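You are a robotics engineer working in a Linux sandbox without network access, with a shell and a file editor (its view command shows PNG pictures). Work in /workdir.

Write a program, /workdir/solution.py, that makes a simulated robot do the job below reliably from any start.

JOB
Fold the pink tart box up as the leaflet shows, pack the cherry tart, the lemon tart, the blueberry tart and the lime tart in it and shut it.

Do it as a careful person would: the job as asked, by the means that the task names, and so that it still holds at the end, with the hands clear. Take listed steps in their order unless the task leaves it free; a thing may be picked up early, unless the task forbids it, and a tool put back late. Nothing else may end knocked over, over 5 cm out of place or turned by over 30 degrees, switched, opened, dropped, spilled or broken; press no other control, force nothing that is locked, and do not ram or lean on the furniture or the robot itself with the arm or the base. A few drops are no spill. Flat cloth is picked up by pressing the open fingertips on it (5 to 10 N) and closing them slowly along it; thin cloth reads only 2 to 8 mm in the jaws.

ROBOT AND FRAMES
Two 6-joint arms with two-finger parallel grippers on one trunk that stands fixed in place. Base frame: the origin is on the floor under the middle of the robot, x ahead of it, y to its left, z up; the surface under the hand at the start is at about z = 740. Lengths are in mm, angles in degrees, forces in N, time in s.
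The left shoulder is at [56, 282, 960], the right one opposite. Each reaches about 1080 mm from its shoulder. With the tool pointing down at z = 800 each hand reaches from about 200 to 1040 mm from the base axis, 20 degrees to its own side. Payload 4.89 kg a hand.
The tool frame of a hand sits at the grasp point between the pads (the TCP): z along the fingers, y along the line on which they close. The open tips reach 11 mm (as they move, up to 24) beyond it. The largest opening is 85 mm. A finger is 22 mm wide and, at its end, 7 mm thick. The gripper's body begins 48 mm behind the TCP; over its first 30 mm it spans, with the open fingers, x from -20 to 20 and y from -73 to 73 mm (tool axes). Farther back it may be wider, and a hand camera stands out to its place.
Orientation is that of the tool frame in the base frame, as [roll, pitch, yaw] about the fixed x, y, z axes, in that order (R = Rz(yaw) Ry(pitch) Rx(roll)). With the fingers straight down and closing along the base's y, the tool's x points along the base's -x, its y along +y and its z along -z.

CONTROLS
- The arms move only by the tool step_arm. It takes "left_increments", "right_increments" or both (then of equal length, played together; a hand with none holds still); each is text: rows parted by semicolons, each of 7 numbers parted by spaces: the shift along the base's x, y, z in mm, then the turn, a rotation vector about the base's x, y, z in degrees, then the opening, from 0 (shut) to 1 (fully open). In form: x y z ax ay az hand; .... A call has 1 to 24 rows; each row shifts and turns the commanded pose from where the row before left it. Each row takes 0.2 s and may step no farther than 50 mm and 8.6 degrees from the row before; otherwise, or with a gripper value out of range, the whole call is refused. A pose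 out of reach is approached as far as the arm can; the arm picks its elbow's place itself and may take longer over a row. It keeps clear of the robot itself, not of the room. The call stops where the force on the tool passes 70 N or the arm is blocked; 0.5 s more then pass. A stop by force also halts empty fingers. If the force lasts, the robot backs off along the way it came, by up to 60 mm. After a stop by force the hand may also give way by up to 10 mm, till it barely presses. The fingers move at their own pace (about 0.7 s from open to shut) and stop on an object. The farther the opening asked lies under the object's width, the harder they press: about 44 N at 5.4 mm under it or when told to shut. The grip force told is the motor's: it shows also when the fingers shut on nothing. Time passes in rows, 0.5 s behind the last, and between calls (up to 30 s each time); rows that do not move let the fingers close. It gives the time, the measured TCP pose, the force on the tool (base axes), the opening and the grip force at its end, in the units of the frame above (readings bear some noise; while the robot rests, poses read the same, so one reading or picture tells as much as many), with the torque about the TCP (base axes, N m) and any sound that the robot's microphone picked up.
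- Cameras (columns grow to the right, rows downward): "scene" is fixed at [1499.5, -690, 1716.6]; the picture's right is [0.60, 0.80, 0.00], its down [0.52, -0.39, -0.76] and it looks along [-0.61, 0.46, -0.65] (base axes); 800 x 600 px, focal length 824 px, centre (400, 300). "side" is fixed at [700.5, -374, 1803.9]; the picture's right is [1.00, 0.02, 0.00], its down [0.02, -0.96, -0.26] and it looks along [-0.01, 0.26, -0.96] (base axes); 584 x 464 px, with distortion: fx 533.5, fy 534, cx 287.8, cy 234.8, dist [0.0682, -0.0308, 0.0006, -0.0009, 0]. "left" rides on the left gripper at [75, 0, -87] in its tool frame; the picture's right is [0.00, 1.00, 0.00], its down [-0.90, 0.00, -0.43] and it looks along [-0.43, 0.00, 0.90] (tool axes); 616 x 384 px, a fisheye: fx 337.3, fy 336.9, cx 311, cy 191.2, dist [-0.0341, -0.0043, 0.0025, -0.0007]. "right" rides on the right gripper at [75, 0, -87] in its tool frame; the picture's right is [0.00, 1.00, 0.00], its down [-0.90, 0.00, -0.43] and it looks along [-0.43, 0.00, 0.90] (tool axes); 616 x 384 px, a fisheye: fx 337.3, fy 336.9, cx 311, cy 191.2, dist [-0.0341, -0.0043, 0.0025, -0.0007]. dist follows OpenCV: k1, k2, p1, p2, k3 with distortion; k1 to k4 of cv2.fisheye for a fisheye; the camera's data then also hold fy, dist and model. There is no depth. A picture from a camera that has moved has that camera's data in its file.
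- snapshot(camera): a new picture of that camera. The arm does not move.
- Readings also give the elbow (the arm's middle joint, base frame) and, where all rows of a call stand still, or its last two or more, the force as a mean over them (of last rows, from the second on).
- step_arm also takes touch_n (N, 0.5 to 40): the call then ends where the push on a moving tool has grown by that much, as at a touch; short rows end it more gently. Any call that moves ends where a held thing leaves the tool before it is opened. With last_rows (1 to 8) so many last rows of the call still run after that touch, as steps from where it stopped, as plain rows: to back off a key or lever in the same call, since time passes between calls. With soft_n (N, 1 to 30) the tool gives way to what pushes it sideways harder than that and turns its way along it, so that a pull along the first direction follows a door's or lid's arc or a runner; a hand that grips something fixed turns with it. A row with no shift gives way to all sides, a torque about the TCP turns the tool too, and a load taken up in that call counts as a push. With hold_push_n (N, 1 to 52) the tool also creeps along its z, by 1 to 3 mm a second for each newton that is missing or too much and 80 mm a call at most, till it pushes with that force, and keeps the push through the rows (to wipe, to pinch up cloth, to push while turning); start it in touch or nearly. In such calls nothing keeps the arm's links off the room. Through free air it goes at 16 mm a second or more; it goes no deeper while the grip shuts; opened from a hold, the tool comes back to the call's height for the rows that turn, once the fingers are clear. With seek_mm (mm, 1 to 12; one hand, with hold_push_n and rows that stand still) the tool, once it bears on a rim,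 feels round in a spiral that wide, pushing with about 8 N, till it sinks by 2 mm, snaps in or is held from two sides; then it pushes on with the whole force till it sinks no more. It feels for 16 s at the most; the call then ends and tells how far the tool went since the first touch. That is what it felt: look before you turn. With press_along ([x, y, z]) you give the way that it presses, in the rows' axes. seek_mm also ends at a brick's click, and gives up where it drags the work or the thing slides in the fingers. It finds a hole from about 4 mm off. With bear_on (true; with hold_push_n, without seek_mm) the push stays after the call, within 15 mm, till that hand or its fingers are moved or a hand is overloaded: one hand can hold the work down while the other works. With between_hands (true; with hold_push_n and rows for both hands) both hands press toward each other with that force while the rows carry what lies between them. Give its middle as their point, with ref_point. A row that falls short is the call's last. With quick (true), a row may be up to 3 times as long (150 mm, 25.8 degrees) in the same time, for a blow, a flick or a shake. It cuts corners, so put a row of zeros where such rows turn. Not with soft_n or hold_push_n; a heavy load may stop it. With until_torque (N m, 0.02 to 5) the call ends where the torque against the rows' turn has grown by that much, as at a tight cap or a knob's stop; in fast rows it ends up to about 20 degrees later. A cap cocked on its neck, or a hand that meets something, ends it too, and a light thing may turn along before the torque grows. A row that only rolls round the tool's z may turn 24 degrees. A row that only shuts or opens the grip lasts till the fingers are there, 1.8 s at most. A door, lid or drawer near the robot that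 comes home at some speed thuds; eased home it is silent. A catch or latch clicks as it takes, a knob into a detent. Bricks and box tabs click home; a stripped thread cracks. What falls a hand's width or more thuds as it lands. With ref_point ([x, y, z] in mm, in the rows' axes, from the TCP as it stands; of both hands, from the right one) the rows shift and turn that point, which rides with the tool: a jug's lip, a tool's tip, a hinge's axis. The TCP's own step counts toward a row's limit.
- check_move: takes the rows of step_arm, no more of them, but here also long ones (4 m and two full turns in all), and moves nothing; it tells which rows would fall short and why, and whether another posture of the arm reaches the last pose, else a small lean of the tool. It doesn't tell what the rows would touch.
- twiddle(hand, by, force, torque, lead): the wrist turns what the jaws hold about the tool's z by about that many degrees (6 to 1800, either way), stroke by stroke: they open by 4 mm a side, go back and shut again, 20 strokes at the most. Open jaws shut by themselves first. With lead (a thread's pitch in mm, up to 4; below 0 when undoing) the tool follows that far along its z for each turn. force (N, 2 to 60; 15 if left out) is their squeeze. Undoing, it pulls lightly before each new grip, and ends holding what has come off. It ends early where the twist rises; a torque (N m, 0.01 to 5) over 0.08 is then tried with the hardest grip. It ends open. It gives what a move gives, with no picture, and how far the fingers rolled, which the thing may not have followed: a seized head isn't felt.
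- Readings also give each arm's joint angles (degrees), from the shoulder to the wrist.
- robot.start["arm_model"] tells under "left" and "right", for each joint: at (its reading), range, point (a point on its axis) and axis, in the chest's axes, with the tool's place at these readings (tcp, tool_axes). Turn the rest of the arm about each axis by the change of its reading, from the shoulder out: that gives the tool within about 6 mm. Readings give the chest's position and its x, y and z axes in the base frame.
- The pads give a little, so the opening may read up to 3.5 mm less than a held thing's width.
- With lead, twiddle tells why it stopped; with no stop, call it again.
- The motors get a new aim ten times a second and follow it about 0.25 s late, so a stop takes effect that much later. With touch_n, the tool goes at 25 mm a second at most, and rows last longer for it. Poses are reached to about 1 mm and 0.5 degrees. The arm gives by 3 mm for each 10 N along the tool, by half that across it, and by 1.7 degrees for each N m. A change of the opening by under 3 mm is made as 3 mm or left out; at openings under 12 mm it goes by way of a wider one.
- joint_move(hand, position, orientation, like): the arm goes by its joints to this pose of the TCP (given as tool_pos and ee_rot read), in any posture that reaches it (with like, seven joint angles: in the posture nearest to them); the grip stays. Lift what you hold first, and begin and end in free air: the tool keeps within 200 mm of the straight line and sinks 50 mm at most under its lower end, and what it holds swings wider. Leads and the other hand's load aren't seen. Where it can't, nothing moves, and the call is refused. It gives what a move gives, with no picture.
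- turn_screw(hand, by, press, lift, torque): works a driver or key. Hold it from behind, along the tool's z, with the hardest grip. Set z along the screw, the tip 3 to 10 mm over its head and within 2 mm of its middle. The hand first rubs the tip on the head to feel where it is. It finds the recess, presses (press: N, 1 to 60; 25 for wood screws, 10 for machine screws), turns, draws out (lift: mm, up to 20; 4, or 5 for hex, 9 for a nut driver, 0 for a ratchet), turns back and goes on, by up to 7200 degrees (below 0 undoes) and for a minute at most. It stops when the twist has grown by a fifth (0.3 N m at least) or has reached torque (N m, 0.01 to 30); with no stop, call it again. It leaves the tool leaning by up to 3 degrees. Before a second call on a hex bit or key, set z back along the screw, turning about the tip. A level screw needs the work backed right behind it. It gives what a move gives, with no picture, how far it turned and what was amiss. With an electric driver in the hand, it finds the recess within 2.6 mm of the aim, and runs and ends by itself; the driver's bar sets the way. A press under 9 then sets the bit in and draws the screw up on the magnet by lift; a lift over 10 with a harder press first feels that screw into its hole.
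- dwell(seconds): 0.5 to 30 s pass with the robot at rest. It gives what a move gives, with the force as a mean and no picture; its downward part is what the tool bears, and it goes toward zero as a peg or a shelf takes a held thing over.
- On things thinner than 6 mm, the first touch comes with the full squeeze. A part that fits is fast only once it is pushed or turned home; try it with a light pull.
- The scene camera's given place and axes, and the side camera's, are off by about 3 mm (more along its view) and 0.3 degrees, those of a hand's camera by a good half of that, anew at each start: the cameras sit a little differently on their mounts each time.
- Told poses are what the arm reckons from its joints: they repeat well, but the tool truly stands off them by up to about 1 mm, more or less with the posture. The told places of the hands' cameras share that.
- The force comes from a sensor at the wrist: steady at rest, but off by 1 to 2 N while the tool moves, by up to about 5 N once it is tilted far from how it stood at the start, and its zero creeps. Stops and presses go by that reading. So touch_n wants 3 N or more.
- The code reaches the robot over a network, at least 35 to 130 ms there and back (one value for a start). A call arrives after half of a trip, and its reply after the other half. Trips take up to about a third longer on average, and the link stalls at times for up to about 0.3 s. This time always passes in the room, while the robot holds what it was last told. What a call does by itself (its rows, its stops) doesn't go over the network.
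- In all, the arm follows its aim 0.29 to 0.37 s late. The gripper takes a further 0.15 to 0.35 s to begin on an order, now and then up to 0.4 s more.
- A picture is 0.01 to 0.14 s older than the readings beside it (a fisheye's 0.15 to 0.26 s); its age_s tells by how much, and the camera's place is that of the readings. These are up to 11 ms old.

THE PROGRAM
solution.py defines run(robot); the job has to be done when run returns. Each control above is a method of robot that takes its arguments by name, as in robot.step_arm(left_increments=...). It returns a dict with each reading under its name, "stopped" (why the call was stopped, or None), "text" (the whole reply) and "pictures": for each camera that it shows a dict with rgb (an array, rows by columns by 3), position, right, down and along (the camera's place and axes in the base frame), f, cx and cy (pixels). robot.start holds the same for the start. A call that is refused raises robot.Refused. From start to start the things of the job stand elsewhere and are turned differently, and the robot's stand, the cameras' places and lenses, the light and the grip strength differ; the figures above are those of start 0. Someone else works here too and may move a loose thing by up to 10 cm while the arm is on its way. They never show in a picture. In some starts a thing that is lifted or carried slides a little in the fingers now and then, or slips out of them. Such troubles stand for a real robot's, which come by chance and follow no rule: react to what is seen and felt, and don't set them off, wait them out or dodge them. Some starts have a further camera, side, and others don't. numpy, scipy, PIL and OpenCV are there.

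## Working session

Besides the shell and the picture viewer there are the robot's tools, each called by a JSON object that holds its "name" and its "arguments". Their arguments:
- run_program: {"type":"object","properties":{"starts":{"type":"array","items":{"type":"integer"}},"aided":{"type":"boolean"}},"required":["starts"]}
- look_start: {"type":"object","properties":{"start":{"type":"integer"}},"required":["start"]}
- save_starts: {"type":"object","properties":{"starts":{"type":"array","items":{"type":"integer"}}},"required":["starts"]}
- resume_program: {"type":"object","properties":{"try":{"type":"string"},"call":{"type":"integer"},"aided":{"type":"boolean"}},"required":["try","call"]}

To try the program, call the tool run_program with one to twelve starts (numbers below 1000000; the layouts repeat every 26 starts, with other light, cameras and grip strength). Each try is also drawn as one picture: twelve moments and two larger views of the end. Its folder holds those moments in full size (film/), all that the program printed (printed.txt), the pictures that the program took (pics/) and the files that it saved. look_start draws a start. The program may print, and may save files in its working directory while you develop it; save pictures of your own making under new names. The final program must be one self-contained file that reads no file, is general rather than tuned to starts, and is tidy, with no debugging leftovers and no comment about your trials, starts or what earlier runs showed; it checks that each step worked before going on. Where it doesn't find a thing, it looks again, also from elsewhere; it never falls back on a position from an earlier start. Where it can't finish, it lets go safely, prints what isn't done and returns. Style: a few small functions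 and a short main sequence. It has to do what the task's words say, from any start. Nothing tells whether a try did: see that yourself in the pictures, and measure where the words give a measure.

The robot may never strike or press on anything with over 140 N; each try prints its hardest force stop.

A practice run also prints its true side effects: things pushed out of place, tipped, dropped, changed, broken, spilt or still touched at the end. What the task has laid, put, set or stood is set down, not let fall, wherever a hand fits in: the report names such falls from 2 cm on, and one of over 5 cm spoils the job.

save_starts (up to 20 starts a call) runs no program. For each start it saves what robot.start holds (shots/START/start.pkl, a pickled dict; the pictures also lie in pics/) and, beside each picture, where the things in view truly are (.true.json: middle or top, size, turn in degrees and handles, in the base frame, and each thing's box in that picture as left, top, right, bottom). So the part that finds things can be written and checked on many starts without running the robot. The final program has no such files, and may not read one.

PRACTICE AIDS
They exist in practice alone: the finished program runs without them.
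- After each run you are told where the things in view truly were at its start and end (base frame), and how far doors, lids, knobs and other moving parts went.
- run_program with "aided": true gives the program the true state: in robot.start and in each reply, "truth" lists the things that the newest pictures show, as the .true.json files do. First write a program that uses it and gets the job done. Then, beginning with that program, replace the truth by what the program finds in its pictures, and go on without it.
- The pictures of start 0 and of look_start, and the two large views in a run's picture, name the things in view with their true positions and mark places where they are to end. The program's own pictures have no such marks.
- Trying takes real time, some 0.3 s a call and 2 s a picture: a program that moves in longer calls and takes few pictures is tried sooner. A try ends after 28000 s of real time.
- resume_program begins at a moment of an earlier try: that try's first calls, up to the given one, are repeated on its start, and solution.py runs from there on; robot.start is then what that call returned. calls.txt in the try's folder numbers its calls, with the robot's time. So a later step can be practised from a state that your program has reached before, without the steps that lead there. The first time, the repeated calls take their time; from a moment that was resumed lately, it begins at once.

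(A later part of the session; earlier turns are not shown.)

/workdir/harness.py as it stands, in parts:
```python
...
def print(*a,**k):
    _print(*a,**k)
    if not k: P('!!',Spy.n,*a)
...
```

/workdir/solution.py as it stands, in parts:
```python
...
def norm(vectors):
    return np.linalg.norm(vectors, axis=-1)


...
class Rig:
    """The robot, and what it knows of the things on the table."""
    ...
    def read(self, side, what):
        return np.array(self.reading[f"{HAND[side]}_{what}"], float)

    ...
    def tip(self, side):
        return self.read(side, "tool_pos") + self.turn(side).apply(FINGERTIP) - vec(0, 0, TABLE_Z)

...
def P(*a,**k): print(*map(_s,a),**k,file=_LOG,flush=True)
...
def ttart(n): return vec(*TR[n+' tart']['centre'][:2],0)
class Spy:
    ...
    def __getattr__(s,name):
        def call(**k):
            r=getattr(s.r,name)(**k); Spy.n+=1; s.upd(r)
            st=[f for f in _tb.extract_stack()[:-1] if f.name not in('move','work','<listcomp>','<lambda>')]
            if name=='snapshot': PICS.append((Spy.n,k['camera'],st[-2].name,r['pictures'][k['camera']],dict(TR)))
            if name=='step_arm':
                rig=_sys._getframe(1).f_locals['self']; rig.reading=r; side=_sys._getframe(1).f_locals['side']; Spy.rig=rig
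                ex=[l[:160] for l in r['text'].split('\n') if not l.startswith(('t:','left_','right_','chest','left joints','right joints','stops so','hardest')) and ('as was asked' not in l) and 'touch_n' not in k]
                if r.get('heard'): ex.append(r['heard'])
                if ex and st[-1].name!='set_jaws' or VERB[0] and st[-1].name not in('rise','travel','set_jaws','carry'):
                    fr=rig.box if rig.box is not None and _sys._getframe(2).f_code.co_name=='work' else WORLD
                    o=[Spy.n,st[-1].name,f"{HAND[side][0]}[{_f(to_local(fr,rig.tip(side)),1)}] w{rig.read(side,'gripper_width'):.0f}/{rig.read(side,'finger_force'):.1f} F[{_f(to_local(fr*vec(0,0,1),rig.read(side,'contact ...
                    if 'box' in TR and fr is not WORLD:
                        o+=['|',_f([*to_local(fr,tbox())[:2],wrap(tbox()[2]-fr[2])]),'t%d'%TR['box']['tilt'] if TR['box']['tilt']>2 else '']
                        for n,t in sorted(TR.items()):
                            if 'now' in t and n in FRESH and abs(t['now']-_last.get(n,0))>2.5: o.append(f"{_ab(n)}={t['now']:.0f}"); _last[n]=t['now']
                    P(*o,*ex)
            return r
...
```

{"name": "run_program", "arguments": {"starts": [57,51,27,92,64,29], "aided": true}}

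```text
start 57: the program ran to its end; ended at 1204 s after 579 calls; force stops 0; side effects: none; picture: runs/072_start57/film.png
truly, at the start (base frame, mm): pink tart box middle [701.0, 146.0, 741.0], turned -68.0 degrees; cherry tart middle [384.0, 10.0, 750.0], turned 21.0 degrees; pink tart box inside top [702.0, 146.0, 743.0], turned -68.0 degrees; lemon tart middle [301.0, 205.0, 750.0], turned -130.0 degrees; blueberry tart middle [994.0, -18.0, 750.0], turned 160.0 degrees; lime tart middle [1085.0, 153.0, 750.0], turned 54.0 degrees; box leaflet middle [605.0, 405.0, 873.0], turned 2.0 degrees; pink tart box left side middle [661.0, 245.0, 741.0], turned to -0.0 degrees (shut 90.0, open 0.0); pink tart box left front ear middle [556.0, 203.0, 741.0], turned to -0.0 degrees (shut 90.0, open 0.0); pink tart box right front ear middle [637.0, 4.0, 741.0], turned to -0.0 degrees (shut 90.0, open 0.0); pink tart box left back ear middle [764.0, 287.0, 741.0], turned to 0.0 degrees (shut 90.0, open 0.0); pink tart box inner wall middle [543.0, 82.0, 741.0], turned to -0.0 degrees (shut 90.0, open 0.0); pink tart box wall top middle [570.0, 93.0, 741.0], turned to -0.0 degrees (shut 90.0, open 0.0); pink tart box front wall middle [597.0, 104.0, 741.0], turned to -0.0 degrees (shut 90.0, open 0.0); pink tart box back wall middle [805.0, 188.0, 741.0], turned to -0.0 degrees (shut 90.0, open 0.0); pink tart box right side middle [741.0, 46.0, 741.0], turned to -0.0 degrees (shut 90.0, open 0.0)
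truly, at the end (base frame, mm): pink tart box middle [510.0, -1.0, 741.0], turned -94.0 degrees; cherry tart middle [477.0, -32.0, 753.0], turned 40.0 degrees; pink tart box inside top [511.0, -2.0, 743.0], turned -94.0 degrees; lemon tart middle [544.0, -37.0, 753.0], turned 109.0 degrees; blueberry tart middle [548.0, 30.0, 753.0], turned 176.0 degrees; lime tart middle [483.0, 34.0, 753.0], turned -30.0 degrees; box leaflet middle [608.0, 429.0, 873.0], turned 1.0 degrees
truly, parts that move: pink tart box left side turns from 90 (shut) to 0 (open) degrees: -0 at the start, -0 to 143.5 on the way, 89.5 at the end; pink tart box left front ear turns from 90 (shut) to 0 (open) degrees: -0 at the start, -18.6 to 147.4 on the way, 89.6 at the end; pink tart box right front ear turns from 90 (shut) to 0 (open) degrees: -0 at the start, -16.6 to 148.4 on the way, 89.6 at the end; pink tart box left back ear turns from 90 (shut) to 0 (open) degrees: 0 at the start, -18.5 to 172 on the way, 89.6 at the end; pink tart box inner wall turns from 90 (shut) to 0 (open) degrees: -0 at the start, -0 to 108.9 on the way, 88.6 at the end; pink tart box wall top turns from 90 (shut) to 0 (open) degrees: -0 at the start, -0 to 96.4 on the way, 90.6 at the end; pink tart box front wall turns from 90 (shut) to 0 (open) degrees: -0 at the start, -0 to 93.9 on the way, 89.4 at the end; pink tart box back wall turns from 90 (shut) to 0 (open) degrees: -0 at the start, -2 to 90.5 on the way, 89.9 at the end

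start 51: the program ran to its end; ended at 1257 s after 599 calls; force stops 0; side effects: none; picture: runs/072_start51/film.png
truly, at the start (base frame, mm): pink tart box middle [629.0, -74.0, 741.0], turned -90.0 degrees; cherry tart middle [255.0, -212.0, 750.0], turned 10.0 degrees; pink tart box inside top [630.0, -74.0, 743.0], turned -90.0 degrees; lemon tart middle [335.0, -135.0, 750.0], turned -87.0 degrees; blueberry tart middle [1014.0, -170.0, 750.0], turned -161.0 degrees; lime tart middle [1034.0, 74.0, 750.0], turned -77.0 degrees; box leaflet middle [726.0, 170.0, 873.0], turned -2.0 degrees; pink tart box left front ear middle [516.0, 33.0, 741.0], turned to -0.0 degrees (shut 90.0, open 0.0); pink tart box left side middle [628.0, 33.0, 741.0], turned to -0.0 degrees (shut 90.0, open 0.0); pink tart box front wall middle [516.0, -74.0, 741.0], turned to -0.0 degrees (shut 90.0, open 0.0); pink tart box wall top middle [487.0, -74.0, 741.0], turned to -0.0 degrees (shut 90.0, open 0.0); pink tart box left back ear middle [740.0, 33.0, 741.0], turned to 0.0 degrees (shut 90.0, open 0.0); pink tart box inner wall middle [459.0, -74.0, 741.0], turned to -0.0 degrees (shut 90.0, open 0.0); pink tart box back wall middle [741.0, -74.0, 741.0], turned to -0.0 degrees (shut 90.0, open 0.0); pink tart box right side middle [629.0, -181.0, 741.0], turned to -0.0 degrees (shut 90.0, open 0.0); pink tart box right back ear middle [741.0, -181.0, 741.0], turned to 0.0 degrees (shut 90.0, open 0.0)
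truly, at the end (base frame, mm): pink tart box middle [509.0, -171.0, 741.0], turned -98.0 degrees; cherry tart middle [475.0, -198.0, 753.0], turned -108.0 degrees; pink tart box inside top [511.0, -171.0, 743.0], turned -98.0 degrees; lemon tart middle [540.0, -209.0, 753.0], turned -149.0 degrees; blueberry tart middle [550.0, -142.0, 753.0], turned -141.0 degrees; lime tart middle [484.0, -134.0, 753.0], turned -160.0 degrees
truly, parts that move: pink tart box left front ear turns from 90 (shut) to 0 (open) degrees: -0 at the start, -17.8 to 147.3 on the way, 89.6 at the end; pink tart box left side turns from 90 (shut) to 0 (open) degrees: -0 at the start, -0 to 143.2 on the way, 89.5 at the end; pink tart box front wall turns from 90 (shut) to 0 (open) degrees: -0 at the start, -0 to 93.4 on the way, 89.4 at the end; pink tart box wall top turns from 90 (shut) to 0 (open) degrees: -0 at the start, -0 to 97.9 on the way, 90.2 at the end; pink tart box left back ear turns from 90 (shut) to 0 (open) degrees: 0 at the start, -17.8 to 172 on the way, 89.6 at the end; pink tart box inner wall turns from 90 (shut) to 0 (open) degrees: -0 at the start, -0 to 108.6 on the way, 89 at the end; pink tart box back wall turns from 90 (shut) to 0 (open) degrees: -0 at the start, -2.2 to 90.5 on the way, 90 at the end; pink tart box right side turns from 90 (shut) to 0 (open) degrees: -0 at the start, -0 to 143.7 on the way, 89.5 at the end
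pack: there is no tart in the jaws

start 27: the program ran to its end; ended at 1401 s after 746 calls; force stops 0; side effects: none; picture: runs/072_start27/film.png
truly, at the start (base frame, mm): pink tart box middle [567.0, -3.0, 741.0], turned -97.0 degrees; cherry tart middle [314.0, 158.0, 750.0], turned 75.0 degrees; pink tart box inside top [568.0, -4.0, 743.0], turned -97.0 degrees; lemon tart middle [271.0, -53.0, 750.0], turned 168.0 degrees; blueberry tart middle [968.0, 156.0, 750.0], turned -60.0 degrees; lime tart middle [1049.0, -115.0, 750.0], turned -170.0 degrees; box leaflet middle [695.0, 262.0, 873.0], turned -4.0 degrees; pink tart box right side middle [553.0, -110.0, 741.0], turned to -0.0 degrees (shut 90.0, open 0.0); pink tart box right front ear middle [442.0, -95.0, 741.0], turned to -0.0 degrees (shut 90.0, open 0.0); pink tart box right back ear middle [664.0, -124.0, 741.0], turned to 0.0 degrees (shut 90.0, open 0.0); pink tart box front wall middle [455.0, 11.0, 741.0], turned to -0.0 degrees (shut 90.0, open 0.0); pink tart box back wall middle [678.0, -18.0, 741.0], turned to -0.0 degrees (shut 90.0, open 0.0); pink tart box wall top middle [427.0, 15.0, 741.0], turned to -0.0 degrees (shut 90.0, open 0.0); pink tart box left back ear middle [691.0, 89.0, 741.0], turned to 0.0 degrees (shut 90.0, open 0.0); pink tart box left side middle [580.0, 103.0, 741.0], turned to -0.0 degrees (shut 90.0, open 0.0); pink tart box inner wall middle [399.0, 18.0, 741.0], turned to -0.0 degrees (shut 90.0, open 0.0)
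truly, at the end (base frame, mm): pink tart box middle [516.0, -90.0, 741.0], turned -99.0 degrees; cherry tart middle [480.0, -117.0, 753.0], turned 48.0 degrees; pink tart box inside top [517.0, -91.0, 743.0], turned -99.0 degrees; lemon tart middle [545.0, -130.0, 753.0], turned 115.0 degrees; blueberry tart middle [556.0, -63.0, 753.0], turned -57.0 degrees; lime tart middle [489.0, -54.0, 753.0], turned 103.0 degrees
truly, parts that move: pink tart box right side turns from 90 (shut) to 0 (open) degrees: -0 at the start, -0 to 143.9 on the way, 89.5 at the end; pink tart box right front ear turns from 90 (shut) to 0 (open) degrees: -0 at the start, -19.6 to 148.1 on the way, 89.6 at the end; pink tart box right back ear turns from 90 (shut) to 0 (open) degrees: 0 at the start, -19.6 to 172 on the way, 89.6 at the end; pink tart box front wall turns from 90 (shut) to 0 (open) degrees: -0 at the start, -0 to 92.3 on the way, 89.4 at the end; pink tart box back wall turns from 90 (shut) to 0 (open) degrees: -0 at the start, -1.4 to 90.5 on the way, 90 at the end; pink tart box wall top turns from 90 (shut) to 0 (open) degrees: -0 at the start, -0 to 98.4 on the way, 89.3 at the end; pink tart box left back ear turns from 90 (shut) to 0 (open) degrees: 0 at the start, -17.6 to 172 on the way, 89.9 at the end; pink tart box left side turns from 90 (shut) to 0 (open) degrees: -0 at the start, -0 to 143.1 on the way, 89.5 at the end
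stage_tarts: there is no tart in the jaws
stage_tarts: there is no tart in the jaws
pack: there is no tart in the jaws
pack: there is no tart in the jaws
pack: there is no tart in the jaws
pack: there is no tart in the jaws
pack: there is no tart in the jaws
pack: there is no tart in the jaws
pack: there is no tart in the jaws

start 92: the program ran to its end; ended at 1089 s after 495 calls; force stops 0; side effects: none; picture: runs/072_start92/film.png
truly, at the start (base frame, mm): pink tart box middle [621.0, -379.0, 741.0], turned -119.0 degrees; cherry tart middle [425.0, -181.0, 750.0], turned 132.0 degrees; pink tart box inside top [623.0, -379.0, 743.0], turned -119.0 degrees; lemon tart middle [465.0, -91.0, 750.0], turned -161.0 degrees; blueberry tart middle [844.0, -709.0, 750.0], turned -158.0 degrees; lime tart middle [1046.0, -553.0, 750.0], turned 105.0 degrees; pink tart box right front ear middle [471.0, -419.0, 741.0], turned to -0.0 degrees (shut 90.0, open 0.0); pink tart box right side middle [570.0, -473.0, 741.0], turned to -0.0 degrees (shut 90.0, open 0.0); pink tart box left front ear middle [573.0, -231.0, 741.0], turned to -0.0 degrees (shut 90.0, open 0.0); pink tart box inner wall middle [472.0, -298.0, 741.0], turned to -0.0 degrees (shut 90.0, open 0.0); pink tart box wall top middle [497.0, -311.0, 741.0], turned to -0.0 degrees (shut 90.0, open 0.0); pink tart box right back ear middle [668.0, -526.0, 741.0], turned to 0.0 degrees (shut 90.0, open 0.0); pink tart box front wall middle [522.0, -325.0, 741.0], turned to -0.0 degrees (shut 90.0, open 0.0); box leaflet middle [797.0, -64.0, 873.0], turned -40.0 degrees; pink tart box left side middle [672.0, -284.0, 741.0], turned to -0.0 degrees (shut 90.0, open 0.0); pink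 tart box back wall middle [720.0, -432.0, 741.0], turned to -0.0 degrees (shut 90.0, open 0.0)
truly, at the end (base frame, mm): pink tart box middle [442.0, -148.0, 741.0], turned -139.0 degrees; cherry tart middle [398.0, -144.0, 753.0], turned 111.0 degrees; pink tart box inside top [443.0, -149.0, 743.0], turned -139.0 degrees; lemon tart middle [438.0, -192.0, 753.0], turned -88.0 degrees; blueberry tart middle [491.0, -151.0, 753.0], turned -147.0 degrees; lime tart middle [446.0, -98.0, 753.0], turned -169.0 degrees
truly, parts that move: pink tart box right front ear turns from 90 (shut) to 0 (open) degrees: -0 at the start, -19.3 to 146.4 on the way, 89.6 at the end; pink tart box right side turns from 90 (shut) to 0 (open) degrees: -0 at the start, -0 to 143.8 on the way, 89.5 at the end; pink tart box left front ear turns from 90 (shut) to 0 (open) degrees: -0 at the start, -18.1 to 145.3 on the way, 89.6 at the end; pink tart box inner wall turns from 90 (shut) to 0 (open) degrees: -0 at the start, -0 to 108.3 on the way, 88.2 at the end; pink tart box wall top turns from 90 (shut) to 0 (open) degrees: -0 at the start, -0 to 98.6 on the way, 91 at the end; pink tart box right back ear turns from 90 (shut) to 0 (open) degrees: 0 at the start, -19.2 to 172 on the way, 89.9 at the end; pink tart box front wall turns from 90 (shut) to 0 (open) degrees: -0 at the start, -0 to 92.3 on the way, 89.4 at the end; pink tart box left side turns from 90 (shut) to 0 (open) degrees: -0 at the start, -0 to 143.3 on the way, 89.5 at the end

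start 64: the program ran to its end; ended at 1050 s after 510 calls; force stops 0; side effects: none; picture: runs/072_start64/film.png
truly, at the start (base frame, mm): pink tart box middle [592.0, -145.0, 741.0], turned -92.0 degrees; cherry tart middle [254.0, -73.0, 750.0], turned 0.0 degrees; pink tart box inside top [594.0, -145.0, 743.0], turned -92.0 degrees; lemon tart middle [301.0, -208.0, 750.0], turned 0.0 degrees; blueberry tart middle [1047.0, -236.0, 750.0], turned -126.0 degrees; lime tart middle [952.0, 84.0, 750.0], turned 70.0 degrees; box leaflet middle [547.0, 144.0, 873.0], turned 10.0 degrees; pink tart box left side middle [595.0, -38.0, 741.0], turned to -0.0 degrees (shut 90.0, open 0.0); pink tart box left front ear middle [483.0, -35.0, 741.0], turned to -0.0 degrees (shut 90.0, open 0.0); pink tart box left back ear middle [707.0, -42.0, 741.0], turned to 0.0 degrees (shut 90.0, open 0.0); pink tart box right side middle [588.0, -252.0, 741.0], turned to -0.0 degrees (shut 90.0, open 0.0); pink tart box right front ear middle [476.0, -248.0, 741.0], turned to -0.0 degrees (shut 90.0, open 0.0); pink tart box front wall middle [480.0, -142.0, 741.0], turned to -0.0 degrees (shut 90.0, open 0.0); pink tart box wall top middle [451.0, -141.0, 741.0], turned to -0.0 degrees (shut 90.0, open 0.0); pink tart box inner wall middle [422.0, -140.0, 741.0], turned to -0.0 degrees (shut 90.0, open 0.0); pink tart box right back ear middle [700.0, -256.0, 741.0], turned to 0.0 degrees (shut 90.0, open 0.0)
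truly, at the end (base frame, mm): pink tart box middle [492.0, -205.0, 741.0], turned -103.0 degrees; cherry tart middle [454.0, -230.0, 753.0], turned -27.0 degrees; pink tart box inside top [494.0, -206.0, 743.0], turned -103.0 degrees; lemon tart middle [520.0, -247.0, 753.0], turned -166.0 degrees; blueberry tart middle [533.0, -180.0, 753.0], turned -31.0 degrees; lime tart middle [469.0, -167.0, 753.0], turned -35.0 degrees; pink tart box right side middle [474.0, -285.0, 767.0], turned to 89.5 degrees (shut 90.0, open 0.0); pink tart box right lid wing middle [478.0, -281.0, 769.0], turned to 90.4 degrees (shut 90.0, open 0.0)
truly, parts that move: pink tart box left side turns from 90 (shut) to 0 (open) degrees: -0 at the start, -0 to 143.3 on the way, 89.5 at the end; pink tart box left front ear turns from 90 (shut) to 0 (open) degrees: -0 at the start, -18.2 to 146.5 on the way, 89.6 at the end; pink tart box left back ear turns from 90 (shut) to 0 (open) degrees: 0 at the start, -18.1 to 172 on the way, 89.6 at the end; pink tart box right side turns from 90 (shut) to 0 (open) degrees: -0 at the start, -0 to 143.5 on the way, 89.5 at the end; pink tart box right front ear turns from 90 (shut) to 0 (open) degrees: -0 at the start, -18.6 to 150.4 on the way, 89.6 at the end; pink tart box front wall turns from 90 (shut) to 0 (open) degrees: -0 at the start, -0 to 92.5 on the way, 89.4 at the end; pink tart box wall top turns from 90 (shut) to 0 (open) degrees: -0 at the start, -0 to 98.6 on the way, 89.4 at the end; pink tart box inner wall turns from 90 (shut) to 0 (open) degrees: -0 at the start, -0 to 108.7 on the way, 89.9 at the end

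start 29: the program ran to its end; ended at 1164 s after 557 calls; force stops 0; side effects: none; picture: runs/072_start29/film.png
truly, at the start (base frame, mm): pink tart box middle [662.0, -115.0, 741.0], turned -90.0 degrees; cherry tart middle [282.0, -240.0, 750.0], turned 147.0 degrees; pink tart box inside top [663.0, -115.0, 743.0], turned -90.0 degrees; lemon tart middle [390.0, 33.0, 750.0], turned -28.0 degrees; blueberry tart middle [1029.0, -4.0, 750.0], turned 82.0 degrees; lime tart middle [858.0, -297.0, 750.0], turned 180.0 degrees; box leaflet middle [693.0, 159.0, 873.0], turned 7.0 degrees; pink tart box left side middle [662.0, -8.0, 741.0], turned to -0.0 degrees (shut 90.0, open 0.0); pink tart box left back ear middle [773.0, -8.0, 741.0], turned to 0.0 degrees (shut 90.0, open 0.0); pink tart box left front ear middle [549.0, -8.0, 741.0], turned to -0.0 degrees (shut 90.0, open 0.0); pink tart box left lid wing middle [884.0, -18.0, 741.0], turned to 0.0 degrees (shut 90.0, open 0.0); pink tart box right side middle [662.0, -222.0, 741.0], turned to -0.0 degrees (shut 90.0, open 0.0); pink tart box right back ear middle [773.0, -222.0, 741.0], turned to 0.0 degrees (shut 90.0, open 0.0); pink tart box back wall middle [774.0, -115.0, 741.0], turned to -0.0 degrees (shut 90.0, open 0.0); pink tart box right front ear middle [549.0, -222.0, 741.0], turned to -0.0 degrees (shut 90.0, open 0.0); pink tart box front wall middle [549.0, -115.0, 741.0], turned to -0.0 degrees (shut 90.0, open 0.0)
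truly, at the end (base frame, mm): pink tart box middle [490.0, -184.0, 741.0], turned -107.0 degrees; cherry tart middle [452.0, -204.0, 753.0], turned 92.0 degrees; pink tart box inside top [492.0, -185.0, 743.0], turned -107.0 degrees; lemon tart middle [516.0, -227.0, 753.0], turned -117.0 degrees; blueberry tart middle [534.0, -161.0, 753.0], turned 83.0 degrees; lime tart middle [470.0, -142.0, 753.0], turned 105.0 degrees; pink tart box right side middle [466.0, -262.0, 767.0], turned to 89.5 degrees (shut 90.0, open 0.0); pink tart box right lid wing middle [470.0, -258.0, 769.0], turned to 91.0 degrees (shut 90.0, open 0.0)
truly, parts that move: pink tart box left side turns from 90 (shut) to 0 (open) degrees: -0 at the start, -0 to 143.2 on the way, 89.5 at the end; pink tart box left back ear turns from 90 (shut) to 0 (open) degrees: 0 at the start, -17.9 to 172 on the way, 89.6 at the end; pink tart box left front ear turns from 90 (shut) to 0 (open) degrees: -0 at the start, -17.9 to 147.6 on the way, 89.6 at the end; pink tart box left lid wing turns from 90 (shut) to 0 (open) degrees: 0 at the start, 0 to 172 on the way, 92.7 at the end; pink tart box right side turns from 90 (shut) to 0 (open) degrees: -0 at the start, -0 to 143.1 on the way, 89.5 at the end; pink tart box right back ear turns from 90 (shut) to 0 (open) degrees: 0 at the start, -17.6 to 172 on the way, 89.6 at the end; pink tart box back wall turns from 90 (shut) to 0 (open) degrees: -0 at the start, -2.5 to 90.5 on the way, 90 at the end; pink tart box right front ear turns from 90 (shut) to 0 (open) degrees: -0 at the start, -17.6 to 150.5 on the way, 89.6 at the end
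stage_tarts: there is no tart in the jaws
```

```bash
cd /workdir; ./L 200 '^hold\|^edge\|^confirm\|^hover\|^== [0-9] \|^== 1[0-8]\|^packed\|click\|^calls\|^squeeze\|^carried'; grep -n "hover\|squeeze\|carried\|!!" runs/072_start27/log.txt | cut -c1-150 | head -120
```

```text
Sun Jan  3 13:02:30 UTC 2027
/workdir/runs/072_start27
108 carry r[587.7 108.4 7.6] w48/3.2 F[2 -2 5] stopped in row 10 (right hand): the held thing left the tool; the commanded pose is now the measured one
131 carry r[958.7 139.5 26.8] w48/0.0 F[2 -3 3] stopped in row 9 (right hand): the held thing left the tool; the commanded pose is now the measured one
!! 131 stage_tarts: there is no tart in the jaws
173 carry r[835.5 109.6 23.3] w58/0.3 F[2 -2 1] stopped in row 8 (right hand): the held thing left the tool; the commanded pose is now the measured one
!! 177 stage_tarts: there is no tart in the jaws
461 carry r[307.2 95.4 19.6] w48/0.1 F[-0 0 0] stopped in row 8 (right hand): the held thing left the tool; the commanded pose is now the measured one
!! 461 pack: there is no tart in the jaws
!! 484 pack: there is no tart in the jaws
!! 530 pack: there is no tart in the jaws
!! 549 pack: there is no tart in the jaws
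575 carry r[431.7 175.9 19.5] w48/0.1 F[-0 1 0] stopped in row 7 (right hand): the held thing left the tool; the commanded pose is now the measured one
!! 575 pack: there is no tart in the jaws
665 carry r[546.6 95.5 19.2] w48/0.1 F[-1 -0 -0] stopped in row 7 (right hand): the held thing left the tool; the commanded pose is now the measured one
!! 665 pack: there is no tart in the jaws
691 carry r[561.1 101.5 18.9] w47/0.0 F[-0 0 0] stopped in row 2 (right hand): the held thing left the tool; the commanded pose is now the measured one
!! 691 pack: there is no tart in the jaws
shut (-1 -1 -0.88 -1) (1.49 2.06)
== 19 shut from 720 t=1396 bw=90 l=92 lf=88
== 20 park 1 from 745 t=1401
/workdir/runs/072_start29
71 carry r[781.2 -232.8 18.8] w47/0.0 F[-0 -0 -0] stopped in row 7 (right hand): the held thing left the tool; the commanded pose is now the measured one
!! 71 stage_tarts: there is no tart in the jaws
shut (-1 -1 -0.73 -1) (-0.15 0.34)
== 19 shut from 529 t=1159 bw=90 l=92 lf=88
== 20 park 1 from 556 t=1163
/workdir/runs/072_start51
leaflet (720.3 75.55 -1.16) (726 170 873) -2
leaflet (682.4 -73.82 -25.34) (727 17 875) -26
leaflet (685 -73.35 -27.16) (727 17 875) -26
leaflet (713 59.05 0.09) (717 154 873) -1
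458 carry r[281.5 -191.9 21.9] w48/0.0 F[1 0 0] stopped in row 7 (right hand): the held thing left the tool; the commanded pose is now the measured one
!! 458 pack: there is no tart in the jaws
shut (-1 -1 -0.66 -1) (-0.33 0.18)
== 19 shut from 571 t=1251 bw=90 l=92 lf=88
== 20 park 1 from 598 t=1256
/workdir/runs/072_start57
leaflet (606.5 307.3 0.94) (605 405 873) 2
leaflet (614.1 -13.34 6.19) (605 84 876) 6
116 carry l[961.8 154.9 10.4] w48/2.8 F[0 1 1] stopped in row 10 (left hand): the held thing left the tool; the commanded pose is now the measured one
leaflet (614.1 -13.09 6) (605 84 876) 6
leaflet (608.9 330.6 0.5) (608 429 873) 1
!! pry slipped right side 7.5
shut (-1 -1 -0.82 -1) (-1.15 1.79)
== 19 shut from 553 t=1199 bw=90 l=92 lf=88
== 20 park 1 from 578 t=1204
/workdir/runs/072_start64
!! pry slipped left wing 7.5
shut (-1 -1 -0.83 -1) (-0.01 1.63)
== 19 shut from 482 t=1045 bw=90 l=92 lf=88
== 20 park 1 from 509 t=1049
/workdir/runs/072_start92
!! pry slipped right wing 7.5
!! pry slipped left wing 7.5
shut (-1 -1 -1 -1) (1.84 0.35)
== 19 shut from 469 t=1084 bw=90 l=92 lf=88
== 20 park 1 from 494 t=1088
2:hover lemon (0 0) 100 lem:(-0.7 -2) (-8 -1 0)
3:hover lemon (0 0) 26 lem:(-0.7 0) (0 2 0)
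4:squeeze 58 58 0.1
5:squeeze 54 54.4 0.6
6:squeeze 50.4 50.4 1.9
7:squeeze 47.5 57.2 0.2
8:squeeze 53.2 53.6 0.1
9:squeeze 49.6 50 2.2
10:squeeze 47.5 48.4 3.1
11:carried 35 35 (408.9 199.1 2) 48.4 3.4
19:hover lime (0 35) 100 lim:(0.2 -0.2) (-5 4 0)
20:hover lime (0 35) 26 lim:(-1.8 3.8) (-2 4 0)
21:squeeze 58 58 0.4
22:squeeze 54 54.4 1
23:squeeze 50.4 49.6 2.4
25:carried 35 35 (587.7 108.4 7.64) 48.4 3.2
26:hover blueberry (-175 -52) 100 blu:(0.7 -4.1) (-6 -1 0)
27:hover blueberry (-170 -52) 26 blu:(-0.3 -1.1) (-1 3 0)
28:squeeze 58 58 0.1
29:squeeze 54 54 0.1
30:squeeze 50 52.4 0.7
31:squeeze 48.4 48.8 2.7
33:carried 10 35 (958.7 139.5 26.76) 48 0
34:!! 131 stage_tarts: there is no tart in the jaws
35:hover blueberry (-180 -45) 100 blu:(-0.3 -2.5) (4 3 0)
36:hover blueberry (-175 -45) 26 blu:(-0.3 -2.5) (0 0 0)
37:squeeze 58 58 0.1
38:squeeze 54 54 0.1
39:squeeze 50 50.8 1.8
40:squeeze 47.5 48 2.1
41:carried 35 35 (937.4 97.43 8.7) 48 2.2
42:hover blueberry (15 35) 100 blu:(-1.6 -0.6) (-1 2 0)
43:hover blueberry (20 35) 26 blu:(-1.6 1.4) (0 2 0)
44:squeeze 58 57.6 0.1
45:squeeze 53.6 53.6 0.2
46:squeeze 49.6 49.6 1.4
48:carried 5 35 (835.5 109.6 23.35) 57.6 0.3
49:squeeze 53.6 53.6 0
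50:squeeze 49.6 49.6 0
51:!! 177 stage_tarts: there is no tart in the jaws
52:hover blueberry (35 15) 100 blu:(-1.5 0.6) (37 -2 0)
53:hover blueberry (30 15) 100 blu:(-2.5 -0.4) (-1 -1 0)
54:hover blueberry (30 15) 26 blu:(0.5 0.6) (3 1 0)
55:squeeze 58 58.4 0.1
56:squeeze 54.4 54.4 0.2
57:squeeze 50.4 50 1.4
58:squeeze 47.5 50 3.3
59:squeeze 47.5 48 2.2
60:carried 35 35 (378.2 279 4.35) 48 1.9
93:hover cherry (0 0) 100 che:(-1.1 -1.9) blu:(-6.1 -9.9) (-2 -1 0)
94:hover cherry (0 0) 26 che:(-0.1 -0.9) (1 1 0)
95:squeeze 58 57.6 0.1
96:squeeze 53.6 54 0.1
97:squeeze 50 54 0
98:squeeze 50 49.6 2.5
100:carried 8 35 (307.2 95.41 19.6) 48 0.1
101:!! 461 pack: there is no tart in the jaws
102:hover cherry (0 0) 100 che:(-0.8 -1.6) (2 23 0)
103:hover cherry (0 0) 100 che:(-1.8 -1.6) (-1 0 0)
104:hover cherry (0 0) 26 che:(-1.8 -0.6) (0 1 0)
105:squeeze 58 58 0.1
106:squeeze 54 54 0.4
107:squeeze 50 48.4 0.1
108:!! 484 pack: there is no tart in the jaws
109:hover cherry (0 0) 100 che:(-1.8 -1.6) (-1 -1 0)
110:hover cherry (0 0) 26 che:(-1.8 -0.6) (0 1 0)
111:squeeze 58 58.4 0.1
112:squeeze 54.4 54.4 0.2
113:squeeze 50.4 51.2 0.9
114:squeeze 47.5 48 2.8
115:carried 35 35 (481.9 -118.2 5.1) 48 3
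118:hover lemon (85 0) 100 blu:(-1.1 -2.9) lem:(0.9 -2.9) (2 -2 0)
119:hover lemon (-90 0) 26 blu:(-0.1 -0.9) lem:(-0.1 0.1) (-1 3 0)
120:squeeze 58 58.4 0.1
121:squeeze 54.4 54.4 0.1
122:squeeze 50.4 46 0.1
123:!! 530 pack: there is no tart in the jaws
124:hover lemon (-110 15) 100 lem:(-2.1 -0.9) (-2 -1 0)
125:hover lemon (15 0) 26 lem:(-2.1 -0.9) (0 0 0)
126:squeeze 58 58.4 0
127:squeeze 54.4 54.4 0.2
128:squeeze 50.4 45.6 0
129:!! 549 pack: there is no tart in the jaws
130:hover lemon (15 0) 100 blu:(-2.1 -0.9) lem:(-2.1 -1.9) (-2 -1 0)
131:hover lemon (15 0) 26 lem:(-1.1 -0.9) (1 1 0)
132:squeeze 58 58.4 0.1
133:squeeze 54.4 54.4 0.5
134:squeeze 50.4 51.2 1.7
135:squeeze 47.5 57.2 0
136:squeeze 53.2 53.6 0
137:squeeze 49.6 49.6 2.1
139:carried 7 35 (431.7 175.9 19.5) 47.6 0.1
140:!! 575 pack: there is no tart in the jaws
141:hover lemon (-30 0) 100 blu:(-2.3 -0.1) lem:(-1.3 -0.1) (-13 11 0)
142:hover lemon (-70 0) 100 blu:(-1.3 -0.1) lem:(-1.3 -1.1) (0 -1 0)
143:hover lemon (-70 0) 26 blu:(-1.3 0.9) lem:(-1.3 0.9) (0 2 0)
144:squeeze 58 58.4 0
145:squeeze 54.4 54.4 0
146:squeeze 50.4 51.2 1.5
147:squeeze 47.5 57.6 0.1
148:squeeze 53.6 53.6 0.1
149:squeeze 49.6 50 2.4
150:squeeze 47.5 48.4 3.2
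151:carried 35 35 (547.2 -129.6 5.7) 48.4 2.7
154:hover blueberry (0 0) 100 blu:(-2.3 -2.1) (-1 -3 0)
155:hover blueberry (0 0) 26 blu:(-2.3 -1.1) (0 1 0)
156:squeeze 58 58 0
157:squeeze 54 54 0.3
158:squeeze 50 50 1.7
159:squeeze 47.5 48.4 2.7
160:carried 35 35 (557.4 -64.26 6) 48 2.4
163:hover lime (15 0) 100 lim:(-2.3 -0.6) (0 -1 0)
164:hover lime (10 0) 26 lim:(-1.3 -0.6) (1 0 0)
165:squeeze 58 58.4 0.1
166:squeeze 54.4 54.4 0.4
167:squeeze 50.4 51.2 1.4
168:squeeze 47.5 57.6 0.1
169:squeeze 53.6 54 0
170:squeeze 50 49.6 2.5
172:carried 8 35 (546.6 95.47 19.2) 47.6 0.1
```

```bash
cd /workdir && ls runs/072_start27 | head -20; sed -n '452,464p;480,486p;526,532p' runs/072_start27/calls.txt | cut -c1-420
```

```text
calls.txt
film
film.png
log.txt
pics
pics.pkl
printed.txt
solution.py
state.pkl
452 926.0 s step_arm
453 927.5 s step_arm
454 928.6 s dwell
455 929.8 s step_arm
456 930.9 s dwell
457 932.7 s step_arm
458 933.8 s dwell
459 935.0 s step_arm
460 936.1 s dwell
461 938.0 s step_arm
462 939.5 s step_arm
463 940.8 s step_arm
464 944.7 s step_arm
480 964.3 s dwell
481 965.6 s step_arm
482 966.6 s dwell
483 968.4 s step_arm
484 969.4 s dwell
485 971.1 s step_arm
486 972.6 s step_arm
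526 1039.4 s dwell
527 1040.7 s step_arm
528 1041.7 s dwell
529 1043.5 s step_arm
530 1044.5 s dwell
531 1046.2 s step_arm
532 1047.7 s step_arm
```

```bash
cd /workdir && Q="'all'" ./R 072_start27 15 17 && cat >> solution.py <<'E'

_sj=Rig.move
def _mv(self,side,aims,step=35,**o):
    nm=[f.name for f in _tb.extract_stack()]
    try: return _sj(self,side,aims,step,**o)
    finally:
        if 'carry' in nm or 'let_go' in nm:
            n=min(self.tarts,key=lambda n:norm(ttart(n)-self.tip(side))) ; t=TR[n+' tart']
            P('   mv',Spy.n,'ask',np.array(aims)[-1][6],'w',self.read(side,'gripper_width'),'f',self.read(side,'finger_force'),'tip',self.tip(side),'tart',t['centre'],t.get('tilt'),str(self.reading['stopped'])[:50],self.reading.get('heard'))
Rig.move=_mv
E
sed -i "s/_sys._getframe(2).f_code.co_name=='work'/_sys._getframe(3).f_code.co_name=='work'/" solution.py; grep -c "getframe(3)" solution.py
```

```text
072_start27 call 441
1
```

{"name": "resume_program", "arguments": {"try": "072_start27", "call": 441, "aided": true}}

```text
start 27: the program ran to its end; ended at 1084 s after 114 calls; force stops 0; side effects: none; picture: runs/073_start27/film.png
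truly, at the start (base frame, mm): pink tart box middle [567.0, -3.0, 741.0], turned -97.0 degrees; cherry tart middle [314.0, 158.0, 750.0], turned 75.0 degrees; pink tart box inside top [568.0, -4.0, 743.0], turned -97.0 degrees; lemon tart middle [271.0, -53.0, 750.0], turned 168.0 degrees; blueberry tart middle [968.0, 156.0, 750.0], turned -60.0 degrees; lime tart middle [1049.0, -115.0, 750.0], turned -170.0 degrees; box leaflet middle [695.0, 262.0, 873.0], turned -4.0 degrees; pink tart box right side middle [553.0, -110.0, 741.0], turned to -0.0 degrees (shut 90.0, open 0.0); pink tart box right front ear middle [442.0, -95.0, 741.0], turned to -0.0 degrees (shut 90.0, open 0.0); pink tart box right back ear middle [664.0, -124.0, 741.0], turned to 0.0 degrees (shut 90.0, open 0.0); pink tart box front wall middle [455.0, 11.0, 741.0], turned to -0.0 degrees (shut 90.0, open 0.0); pink tart box back wall middle [678.0, -18.0, 741.0], turned to -0.0 degrees (shut 90.0, open 0.0); pink tart box wall top middle [427.0, 15.0, 741.0], turned to -0.0 degrees (shut 90.0, open 0.0); pink tart box left back ear middle [691.0, 89.0, 741.0], turned to 0.0 degrees (shut 90.0, open 0.0); pink tart box left side middle [580.0, 103.0, 741.0], turned to -0.0 degrees (shut 90.0, open 0.0); pink tart box inner wall middle [399.0, 18.0, 741.0], turned to -0.0 degrees (shut 90.0, open 0.0)
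truly, at the end (base frame, mm): pink tart box middle [518.0, -90.0, 741.0], turned -99.0 degrees; cherry tart middle [483.0, -117.0, 753.0], turned 44.0 degrees; pink tart box inside top [520.0, -90.0, 743.0], turned -99.0 degrees; lemon tart middle [547.0, -130.0, 753.0], turned 69.0 degrees; blueberry tart middle [379.0, 280.0, 750.0], turned -26.0 degrees; lime tart middle [589.0, 109.0, 750.0], turned -143.0 degrees; pink tart box right lid wing middle [702.0, -196.0, 823.0], turned to 91.1 degrees (shut 90.0, open 0.0); pink tart box right back ear middle [592.0, -156.0, 767.0], turned to 89.4 degrees (shut 90.0, open 0.0); pink tart box right side middle [506.0, -171.0, 767.0], turned to 89.1 degrees (shut 90.0, open 0.0); pink tart box lid middle [719.0, -121.0, 804.0], turned to -0.8 degrees (shut 90.0, open 0.0); pink tart box back wall middle [626.0, -107.0, 754.0], turned to 28.5 degrees (shut 90.0, open 0.0); pink tart box left back ear middle [608.0, -50.0, 767.0], turned to 90.3 degrees (shut 90.0, open 0.0); pink tart box left lid wing middle [725.0, -45.0, 823.0], turned to 92.6 degrees (shut 90.0, open 0.0); pink tart box wall top middle [435.0, -77.0, 793.0], turned to 89.4 degrees (shut 90.0, open 0.0); pink tart box lid flap middle [795.0, -133.0, 862.0], turned to 50.2 degrees (shut 90.0, open 0.0); pink tart box left side middle [530.0, -9.0, 767.0], turned to 89.1 degrees (shut 90.0, open 0.0)
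truly, parts that move: pink tart box right side turns from 90 (shut) to 0 (open) degrees: -0 at the start, -0 to 143.9 on the way, 89.1 at the end; pink tart box right front ear turns from 90 (shut) to 0 (open) degrees: -0 at the start, -19.6 to 148.1 on the way, 89.6 at the end; pink tart box right back ear turns from 90 (shut) to 0 (open) degrees: 0 at the start, -19.6 to 172 on the way, 89.4 at the end; pink tart box front wall turns from 90 (shut) to 0 (open) degrees: -0 at the start, -0 to 92.3 on the way, 89.4 at the end; pink tart box back wall turns from 90 (shut) to 0 (open) degrees: -0 at the start, -1.4 to 90.5 on the way, 28.5 at the end; pink tart box wall top turns from 90 (shut) to 0 (open) degrees: -0 at the start, -0 to 98.4 on the way, 89.4 at the end; pink tart box left back ear turns from 90 (shut) to 0 (open) degrees: 0 at the start, -17.6 to 172 on the way, 90.3 at the end; pink tart box left side turns from 90 (shut) to 0 (open) degrees: -0 at the start, -0 to 143.1 on the way, 89.1 at the end
pack: there is no tart in the jaws
pack: there is no tart in the jaws
```

```bash
cd /workdir && grep -v "^squeeze\|^hover" runs/073_start27/log.txt | cut -c1-170
```

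```text
   mv 451 ask 72 w 72 f 0.1 tip (313.7 156.7 27.8) tart (314 158 750) 0 None None
   mv 452 ask 72 w 71.6 f 0.1 tip (313.9 156.9 1.6) tart (314 158 750) 0 None None
   mv 453 ask 58 w 57.6 f 0 tip (313.9 156.9 1.8) tart (314 158 750) 0 None None
   mv 455 ask 53.6 w 54 f 0.5 tip (313.9 156.9 1.8) tart (314 158 750) 0 None None
457 _mv r[313.8 156.9 1.8] w54/1.2 F[0 0 0] stopped in row 3 (right hand): the held thing left the tool; the commanded pose is now the measured one
   mv 457 ask 50 w 53.6 f 1.2 tip (313.8 156.9 1.8) tart (314 158 751) 0 stopped in row 3 (right hand): the held thing left None
459 _mv r[313.8 157.0 2.0] w52/5.4 F[-0 0 1] stopped in row 3 (right hand): the held thing left the tool; the commanded pose is now the measured one
   mv 459 ask 48.8 w 51.6 f 5.4 tip (313.8 157 2) tart (314 158 751) 0 stopped in row 3 (right hand): the held thing left None
   mv 461 ask 54.8 w 54.8 f 0.1 tip (313.8 157 1.8) tart (314 158 750) 0 None None
463 _mv r[313.7 156.9 1.7] w58/1.6 F[-0 0 0] stopped in row 3 (right hand): the held thing left the tool; the commanded pose is now the measured one
   mv 463 ask 50.8 w 58.4 f 1.6 tip (313.7 156.9 1.7) tart (314 158 750) 0 stopped in row 3 (right hand): the held thing left None
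465 _mv r[313.6 156.9 1.5] w57/0.0 F[-0 0 0] stopped in row 3 (right hand): the held thing left the tool; the commanded pose is now the measured one
   mv 465 ask 47.6 w 57.2 f 0 tip (313.6 156.9 1.5) tart (314 159 750) 0 stopped in row 3 (right hand): the held thing left None
467 _mv r[312.5 146.4 19.2] w49/4.8 F[-0 1 -1] stopped in row 3 (right hand): the held thing left the tool; the commanded pose is now the measured one
   mv 467 ask 47.5 w 48.8 f 4.8 tip (312.5 146.4 19.2) tart (314 149 756) 0 stopped in row 3 (right hand): the held thing left None
carried 3 35 (312.5 146.4 19.2) 48.8 4.8
468 _mv r[307.9 104.5 20.0] w48/0.0 F[-0 1 0] stopped in row 5 (right hand): the held thing left the tool; the commanded pose is now the measured one
   mv 468 ask 47.5 w 48.4 f 0 tip (307.9 104.5 20) tart (312 131 750) 0 stopped in row 5 (right hand): the held thing left None
carried 7 35 (307.9 104.5 20) 48.4 0
!! 468 pack: there is no tart in the jaws
   mv 469 ask 61.5 w 62.4 f 0.2 tip (307.9 104.6 20) tart (312 131 750) 0 None None
   mv 470 ask 61.5 w 62.4 f 0 tip (307.9 104.7 100.5) tart (312 131 750) 0 None None
   mv 484 ask 72 w 72.4 f 0 tip (309.9 130.6 27.8) tart (312 131 750) 0 None None
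   mv 485 ask 72 w 72.4 f 0 tip (310 130.6 2.3) tart (312 131 750) 0 None None
   mv 486 ask 58 w 58 f 0 tip (310 130.6 2.2) tart (312 131 750) 0 None None
   mv 488 ask 54 w 54.4 f 0.3 tip (310 130.6 2.2) tart (311 132 750) 0 None None
490 _mv r[310.0 130.6 2.5] w51/0.3 F[-0 0 0] stopped in row 3 (right hand): the held thing left the tool; the commanded pose is now the measured one
   mv 490 ask 50.4 w 51.2 f 0.3 tip (310 130.6 2.5) tart (311 132 751) 0 stopped in row 3 (right hand): the held thing left None
492 _mv r[309.9 130.5 2.3] w50/6.3 F[-0 0 1] stopped in row 3 (right hand): the held thing left the tool; the commanded pose is now the measured one
   mv 492 ask 47.5 w 50.4 f 6.3 tip (309.9 130.6 2.3) tart (311 132 751) 0 stopped in row 3 (right hand): the held thing left None
   mv 494 ask 53.2 w 53.2 f 0.2 tip (309.8 130.4 2.1) tart (311 132 750) 0 None None
   mv 496 ask 49.2 w 50.4 f 0.7 tip (309.8 130.4 2.6) tart (311 132 750) 0 None None
498 _mv r[309.7 130.5 2.6] w50/4.8 F[-0 0 1] stopped in row 3 (right hand): the held thing left the tool; the commanded pose is now the measured one
   mv 498 ask 47.5 w 49.6 f 4.8 tip (309.7 130.6 2.6) tart (311 132 751) 0 stopped in row 3 (right hand): the held thing left None
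   mv 501 ask 47.5 w 48.4 f 3.1 tip (482.4 -118.8 5) tart (484 -118 753) 0 None None
carried 35 35 (482.4 -118.8 5) 48.4 3.1
   mv 502 ask 62 w 62 f 0 tip (482.3 -119.3 4.2) tart (483 -117 753) 0 None None
   mv 503 ask 62 w 62 f 0.2 tip (481.8 -119.3 99.9) tart (483 -117 753) 0 None None
packed cherry -0.01
== 15 pack cherry from 441 t=1006 bw=28 fw=89 iw=90 lbe=90 lfe=90 llw=93 ls=89 lf=50 rbe=89 rfe=90 rlw=91 rs=89 wt=89
   mv 516 ask 72 w 72 f 0.1 tip (406.8 198.4 28.6) tart (409 199 750) 0 None None
   mv 517 ask 72 w 72 f 0.1 tip (406.8 198.3 2.2) tart (409 199 750) 0 None None
   mv 518 ask 58 w 58 f 0.4 tip (406.9 198.3 2.2) tart (409 199 750) 0 None None
   mv 520 ask 54 w 54.4 f 0.3 tip (406.9 198.3 2.3) tart (407 200 750) 0 None None
   mv 522 ask 50.4 w 49.6 f 2.6 tip (406.7 198.3 3.3) tart (407 200 750) 0 None None
524 _mv r[438.3 169.6 19.9] w52/2.2 F[-1 0 0] stopped in row 8 (right hand): the held thing left the tool; the commanded pose is now the measured one
   mv 524 ask 47.5 w 52 f 2.2 tip (438.3 169.6 19.9) tart (432 180 750) 0 stopped in row 8 (right hand): the held thing left None
carried 8 35 (438.3 169.6 19.9) 52 2.2
   mv 525 ask 48 w 48 f 0.1 tip (438.2 169.7 19.9) tart (432 180 750) 0 None None
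!! 526 pack: there is no tart in the jaws
   mv 527 ask 62 w 62 f 0.2 tip (438.2 169.7 19.9) tart (432 180 750) 0 None None
   mv 528 ask 62 w 62 f 0 tip (438.2 169.7 99.8) tart (432 180 750) 0 None None
   mv 538 ask 72 w 72 f 0 tip (429.6 180.9 27.4) tart (432 180 750) 0 None None
   mv 539 ask 72 w 72 f 0 tip (429.3 180.9 1.5) tart (432 180 750) 0 None None
   mv 540 ask 58 w 58 f 0 tip (429.3 180.9 1.6) tart (432 180 750) 0 None None
   mv 542 ask 54 w 54 f 0.3 tip (429.3 180.8 1.6) tart (431 181 750) 0 None None
544 _mv r[429.3 180.8 1.4] w54/0.0 F[-0 0 1] stopped in row 3 (right hand): the held thing left the tool; the commanded pose is now the measured one
   mv 544 ask 50 w 54 f 0 tip (429.2 180.8 1.4) tart (431 182 750) 0 stopped in row 3 (right hand): the held thing left None
   mv 546 ask 47.5 w 48.4 f 2.9 tip (429.6 180.9 2.5) tart (431 181 750) 0 None None
   mv 549 ask 47.5 w 48 f 2.1 tip (545.8 -129 5.1) tart (547 -130 754) 0 None None
carried 35 35 (545.8 -129 5.1) 48 2.1
   mv 550 ask 62 w 61.6 f 0.1 tip (545.7 -129 5.1) tart (547 -130 753) 0 None None
   mv 551 ask 62 w 61.6 f 0 tip (545.7 -129.5 100.3) tart (547 -130 753) 0 None None
packed lemon -0.12
== 16 pack lemon from 506 t=1083
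calls 555
```

```bash
cd /workdir && cat > sq.py <<'E'
import sys,re
for d in sys.argv[1:]:
    out=[];seq=[]
    for l in open(d+'/log.txt'):
        w=l.split()
        if l.startswith('squeeze'): seq.append('%s>%s/%s'%tuple(w[1:4]))
        elif 'left the tool' in l and ' carry ' in l: seq.append('STOP@z'+re.search(r'\[(.*?)\]',l).group(1).split()[2]+'r'+re.search(r'row (\d+)',l).group(1))
        elif l.startswith('carried'):
            seq.append('|%s/%s'%(w[-2],w[-1]))
            if w[1]==w[2]: out.append(' '.join(seq[2:])); seq=[]
        elif 'no tart' in l: out.append(' '.join(seq[2:])+' LOST'); seq=[]
    print(d); print('\n'.join('   '+o for o in out))
E
python3 sq.py runs/064_start{48,30,46} runs/072_start{57,51,29,92,64}
```

```text
runs/064_start48
   50>50.5/1.3 |50.5/1.6
   50>50.8/1.3 |50.8/1.2
   50>50.5/1.7 |50.5/1.8
   50>50.5/1.6 |50.5/1.3
   50>50.5/2.1 |49.9/1.3
   50>50.8/1.6 |50.8/1.1
   50>50.5/1.8 STOP@z31.2r18 |49.6/0.1 LOST
   50>51.3/1.5 |51.3/0.7
runs/064_start30
   50>51.2/1 |51.2/1.8
   50>51.2/1.5 |51.2/1.3
   50>50.8/1.2 |51.7/0
   50>50.4/2.3 |50.4/1.7
   50>50.4/2.1 |50.4/2.2
   50>59.6/0.1 50>51.2/1.1 |51.2/0.4
   50>50.8/1.8 |50.4/1.3
runs/064_start46
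   50>49.9/1.5 |49.5/1.5
   50>50.4/2 |50.4/1.5
   50>50.4/2.4 |49.9/2
   50>50.8/1 |50.8/1.3
   50>50.8/1.1 |50.8/1.4
   50>50.8/1.3 |50.8/0.7
   50>50.4/1.9 |50.4/1.5
runs/072_start57
   50>50.7/1 47.5>48.5/2.2 |48.5/1.7
   50>50/1.3 47.5>47.7/3.1 |47.7/2.5
   50.4>50.7/1.4 47.5>47.7/2.9 |47.7/2.2
   50.4>50/2.1 47.5>47.7/3 STOP@z10.4r10 |47.7/2.8
   50.4>50.7/1.8 47.5>47.7/3.5 |47.7/2.5
   50.4>50/1.9 47.5>48.1/2.9 |47.7/3
   50.4>50.7/1.6 47.5>48.5/2.3 |48.5/2.4
   50.4>50.7/1.1 47.5>48.5/2.6 |48.5/2.1
   50.4>50.7/1.7 47.5>48.5/2.4 |48.5/2.2
   50.4>50.7/1.6 47.5>48.5/2.6 |48.8/3.1
runs/072_start51
   50.2>50.5/1.1 47.5>48.7/3.1 |48.7/2.6
   49.9>50.5/1.9 47.5>48.7/2.8 |48.4/2.5
   50.2>51.1/1 47.5>47.7/2.8 |47.7/2.8
   50.2>50.5/1.9 47.5>48.7/2.5 |48.7/2.9
   50.2>50.8/0.9 47.5>48/2 |48/2.9
   50.2>50.5/1.8 47.5>57.4/0.7 53.4>53.6/0.8 49.6>49.6/2 STOP@z21.9r7 |47.7/0 LOST
   50.2>50.8/0.8 47.5>48/2.6 |48.4/2.9
   50.2>50.5/3.1 47.5>48.4/2.8 |48.4/2.8
   50.2>50.5/1.4 47.5>48.7/2.8 |48.4/2.3
   49.9>50.5/1.5 47.5>48.4/2.4 |48.4/1.8
runs/072_start29
   50.3>49.7/3.2 |48.1/2.9
   50.3>49.9/2 |48.4/3
   50.1>49.1/1.9 STOP@z18.8r7 |47.3/0 LOST
   50.3>50.7/0.8 47.5>48.4/1.3 |48.4/1.1
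   50.3>51.2/0.9 47.5>42.9/12.3 |47.6/2.7
   50.3>50.7/1.1 47.5>48.4/2.3 |48.4/1.9
   50.3>51.2/1.3 47.5>48.9/2.4 |48.9/2.1
   50.3>50.4/1.6 47.5>48.1/3 |47.6/2.9
   50.3>50.7/0.5 47.5>48.9/1.2 |48.9/1.3
   50.3>50.7/0.6 47.5>48.4/1 |48.1/1.6
runs/072_start92
   50.4>50.9/1 47.5>48.8/2.7 |48.8/2.2
   50.4>50.9/2.1 47.5>48.8/2.6 |48.8/2.9
   50.1>50.9/1.3 47.5>48.8/2.6 |48.3/2.7
   50.1>50.9/2 47.5>48.8/3 |48.8/3
   50.4>50.9/2.1 47.5>48/3.1 |48/3
   50.4>51.2/1.6 47.5>48.3/3.9 |48/3.3
   50.4>51.2/1.1 47.5>48/3.1 |48/3.2
runs/072_start64
   50.5>51.2/1.5 47.5>49.2/2.1 |49.2/2.8
   50.5>51.2/1.5 47.5>49.2/3 |49.2/2.1
   50.5>51.2/1.8 47.5>49.2/2.6 |49.2/3.4
   50.5>51.2/1.4 47.5>49.5/2.7 |49.2/2.5
   50>50.8/1.9 47.5>49.2/2.4 |49.2/2.4
   50.5>51.2/0.9 47.5>49.2/3 |49.2/2.7
   50>51.2/1.9 47.5>49.2/3.1 |49.2/3.2
```

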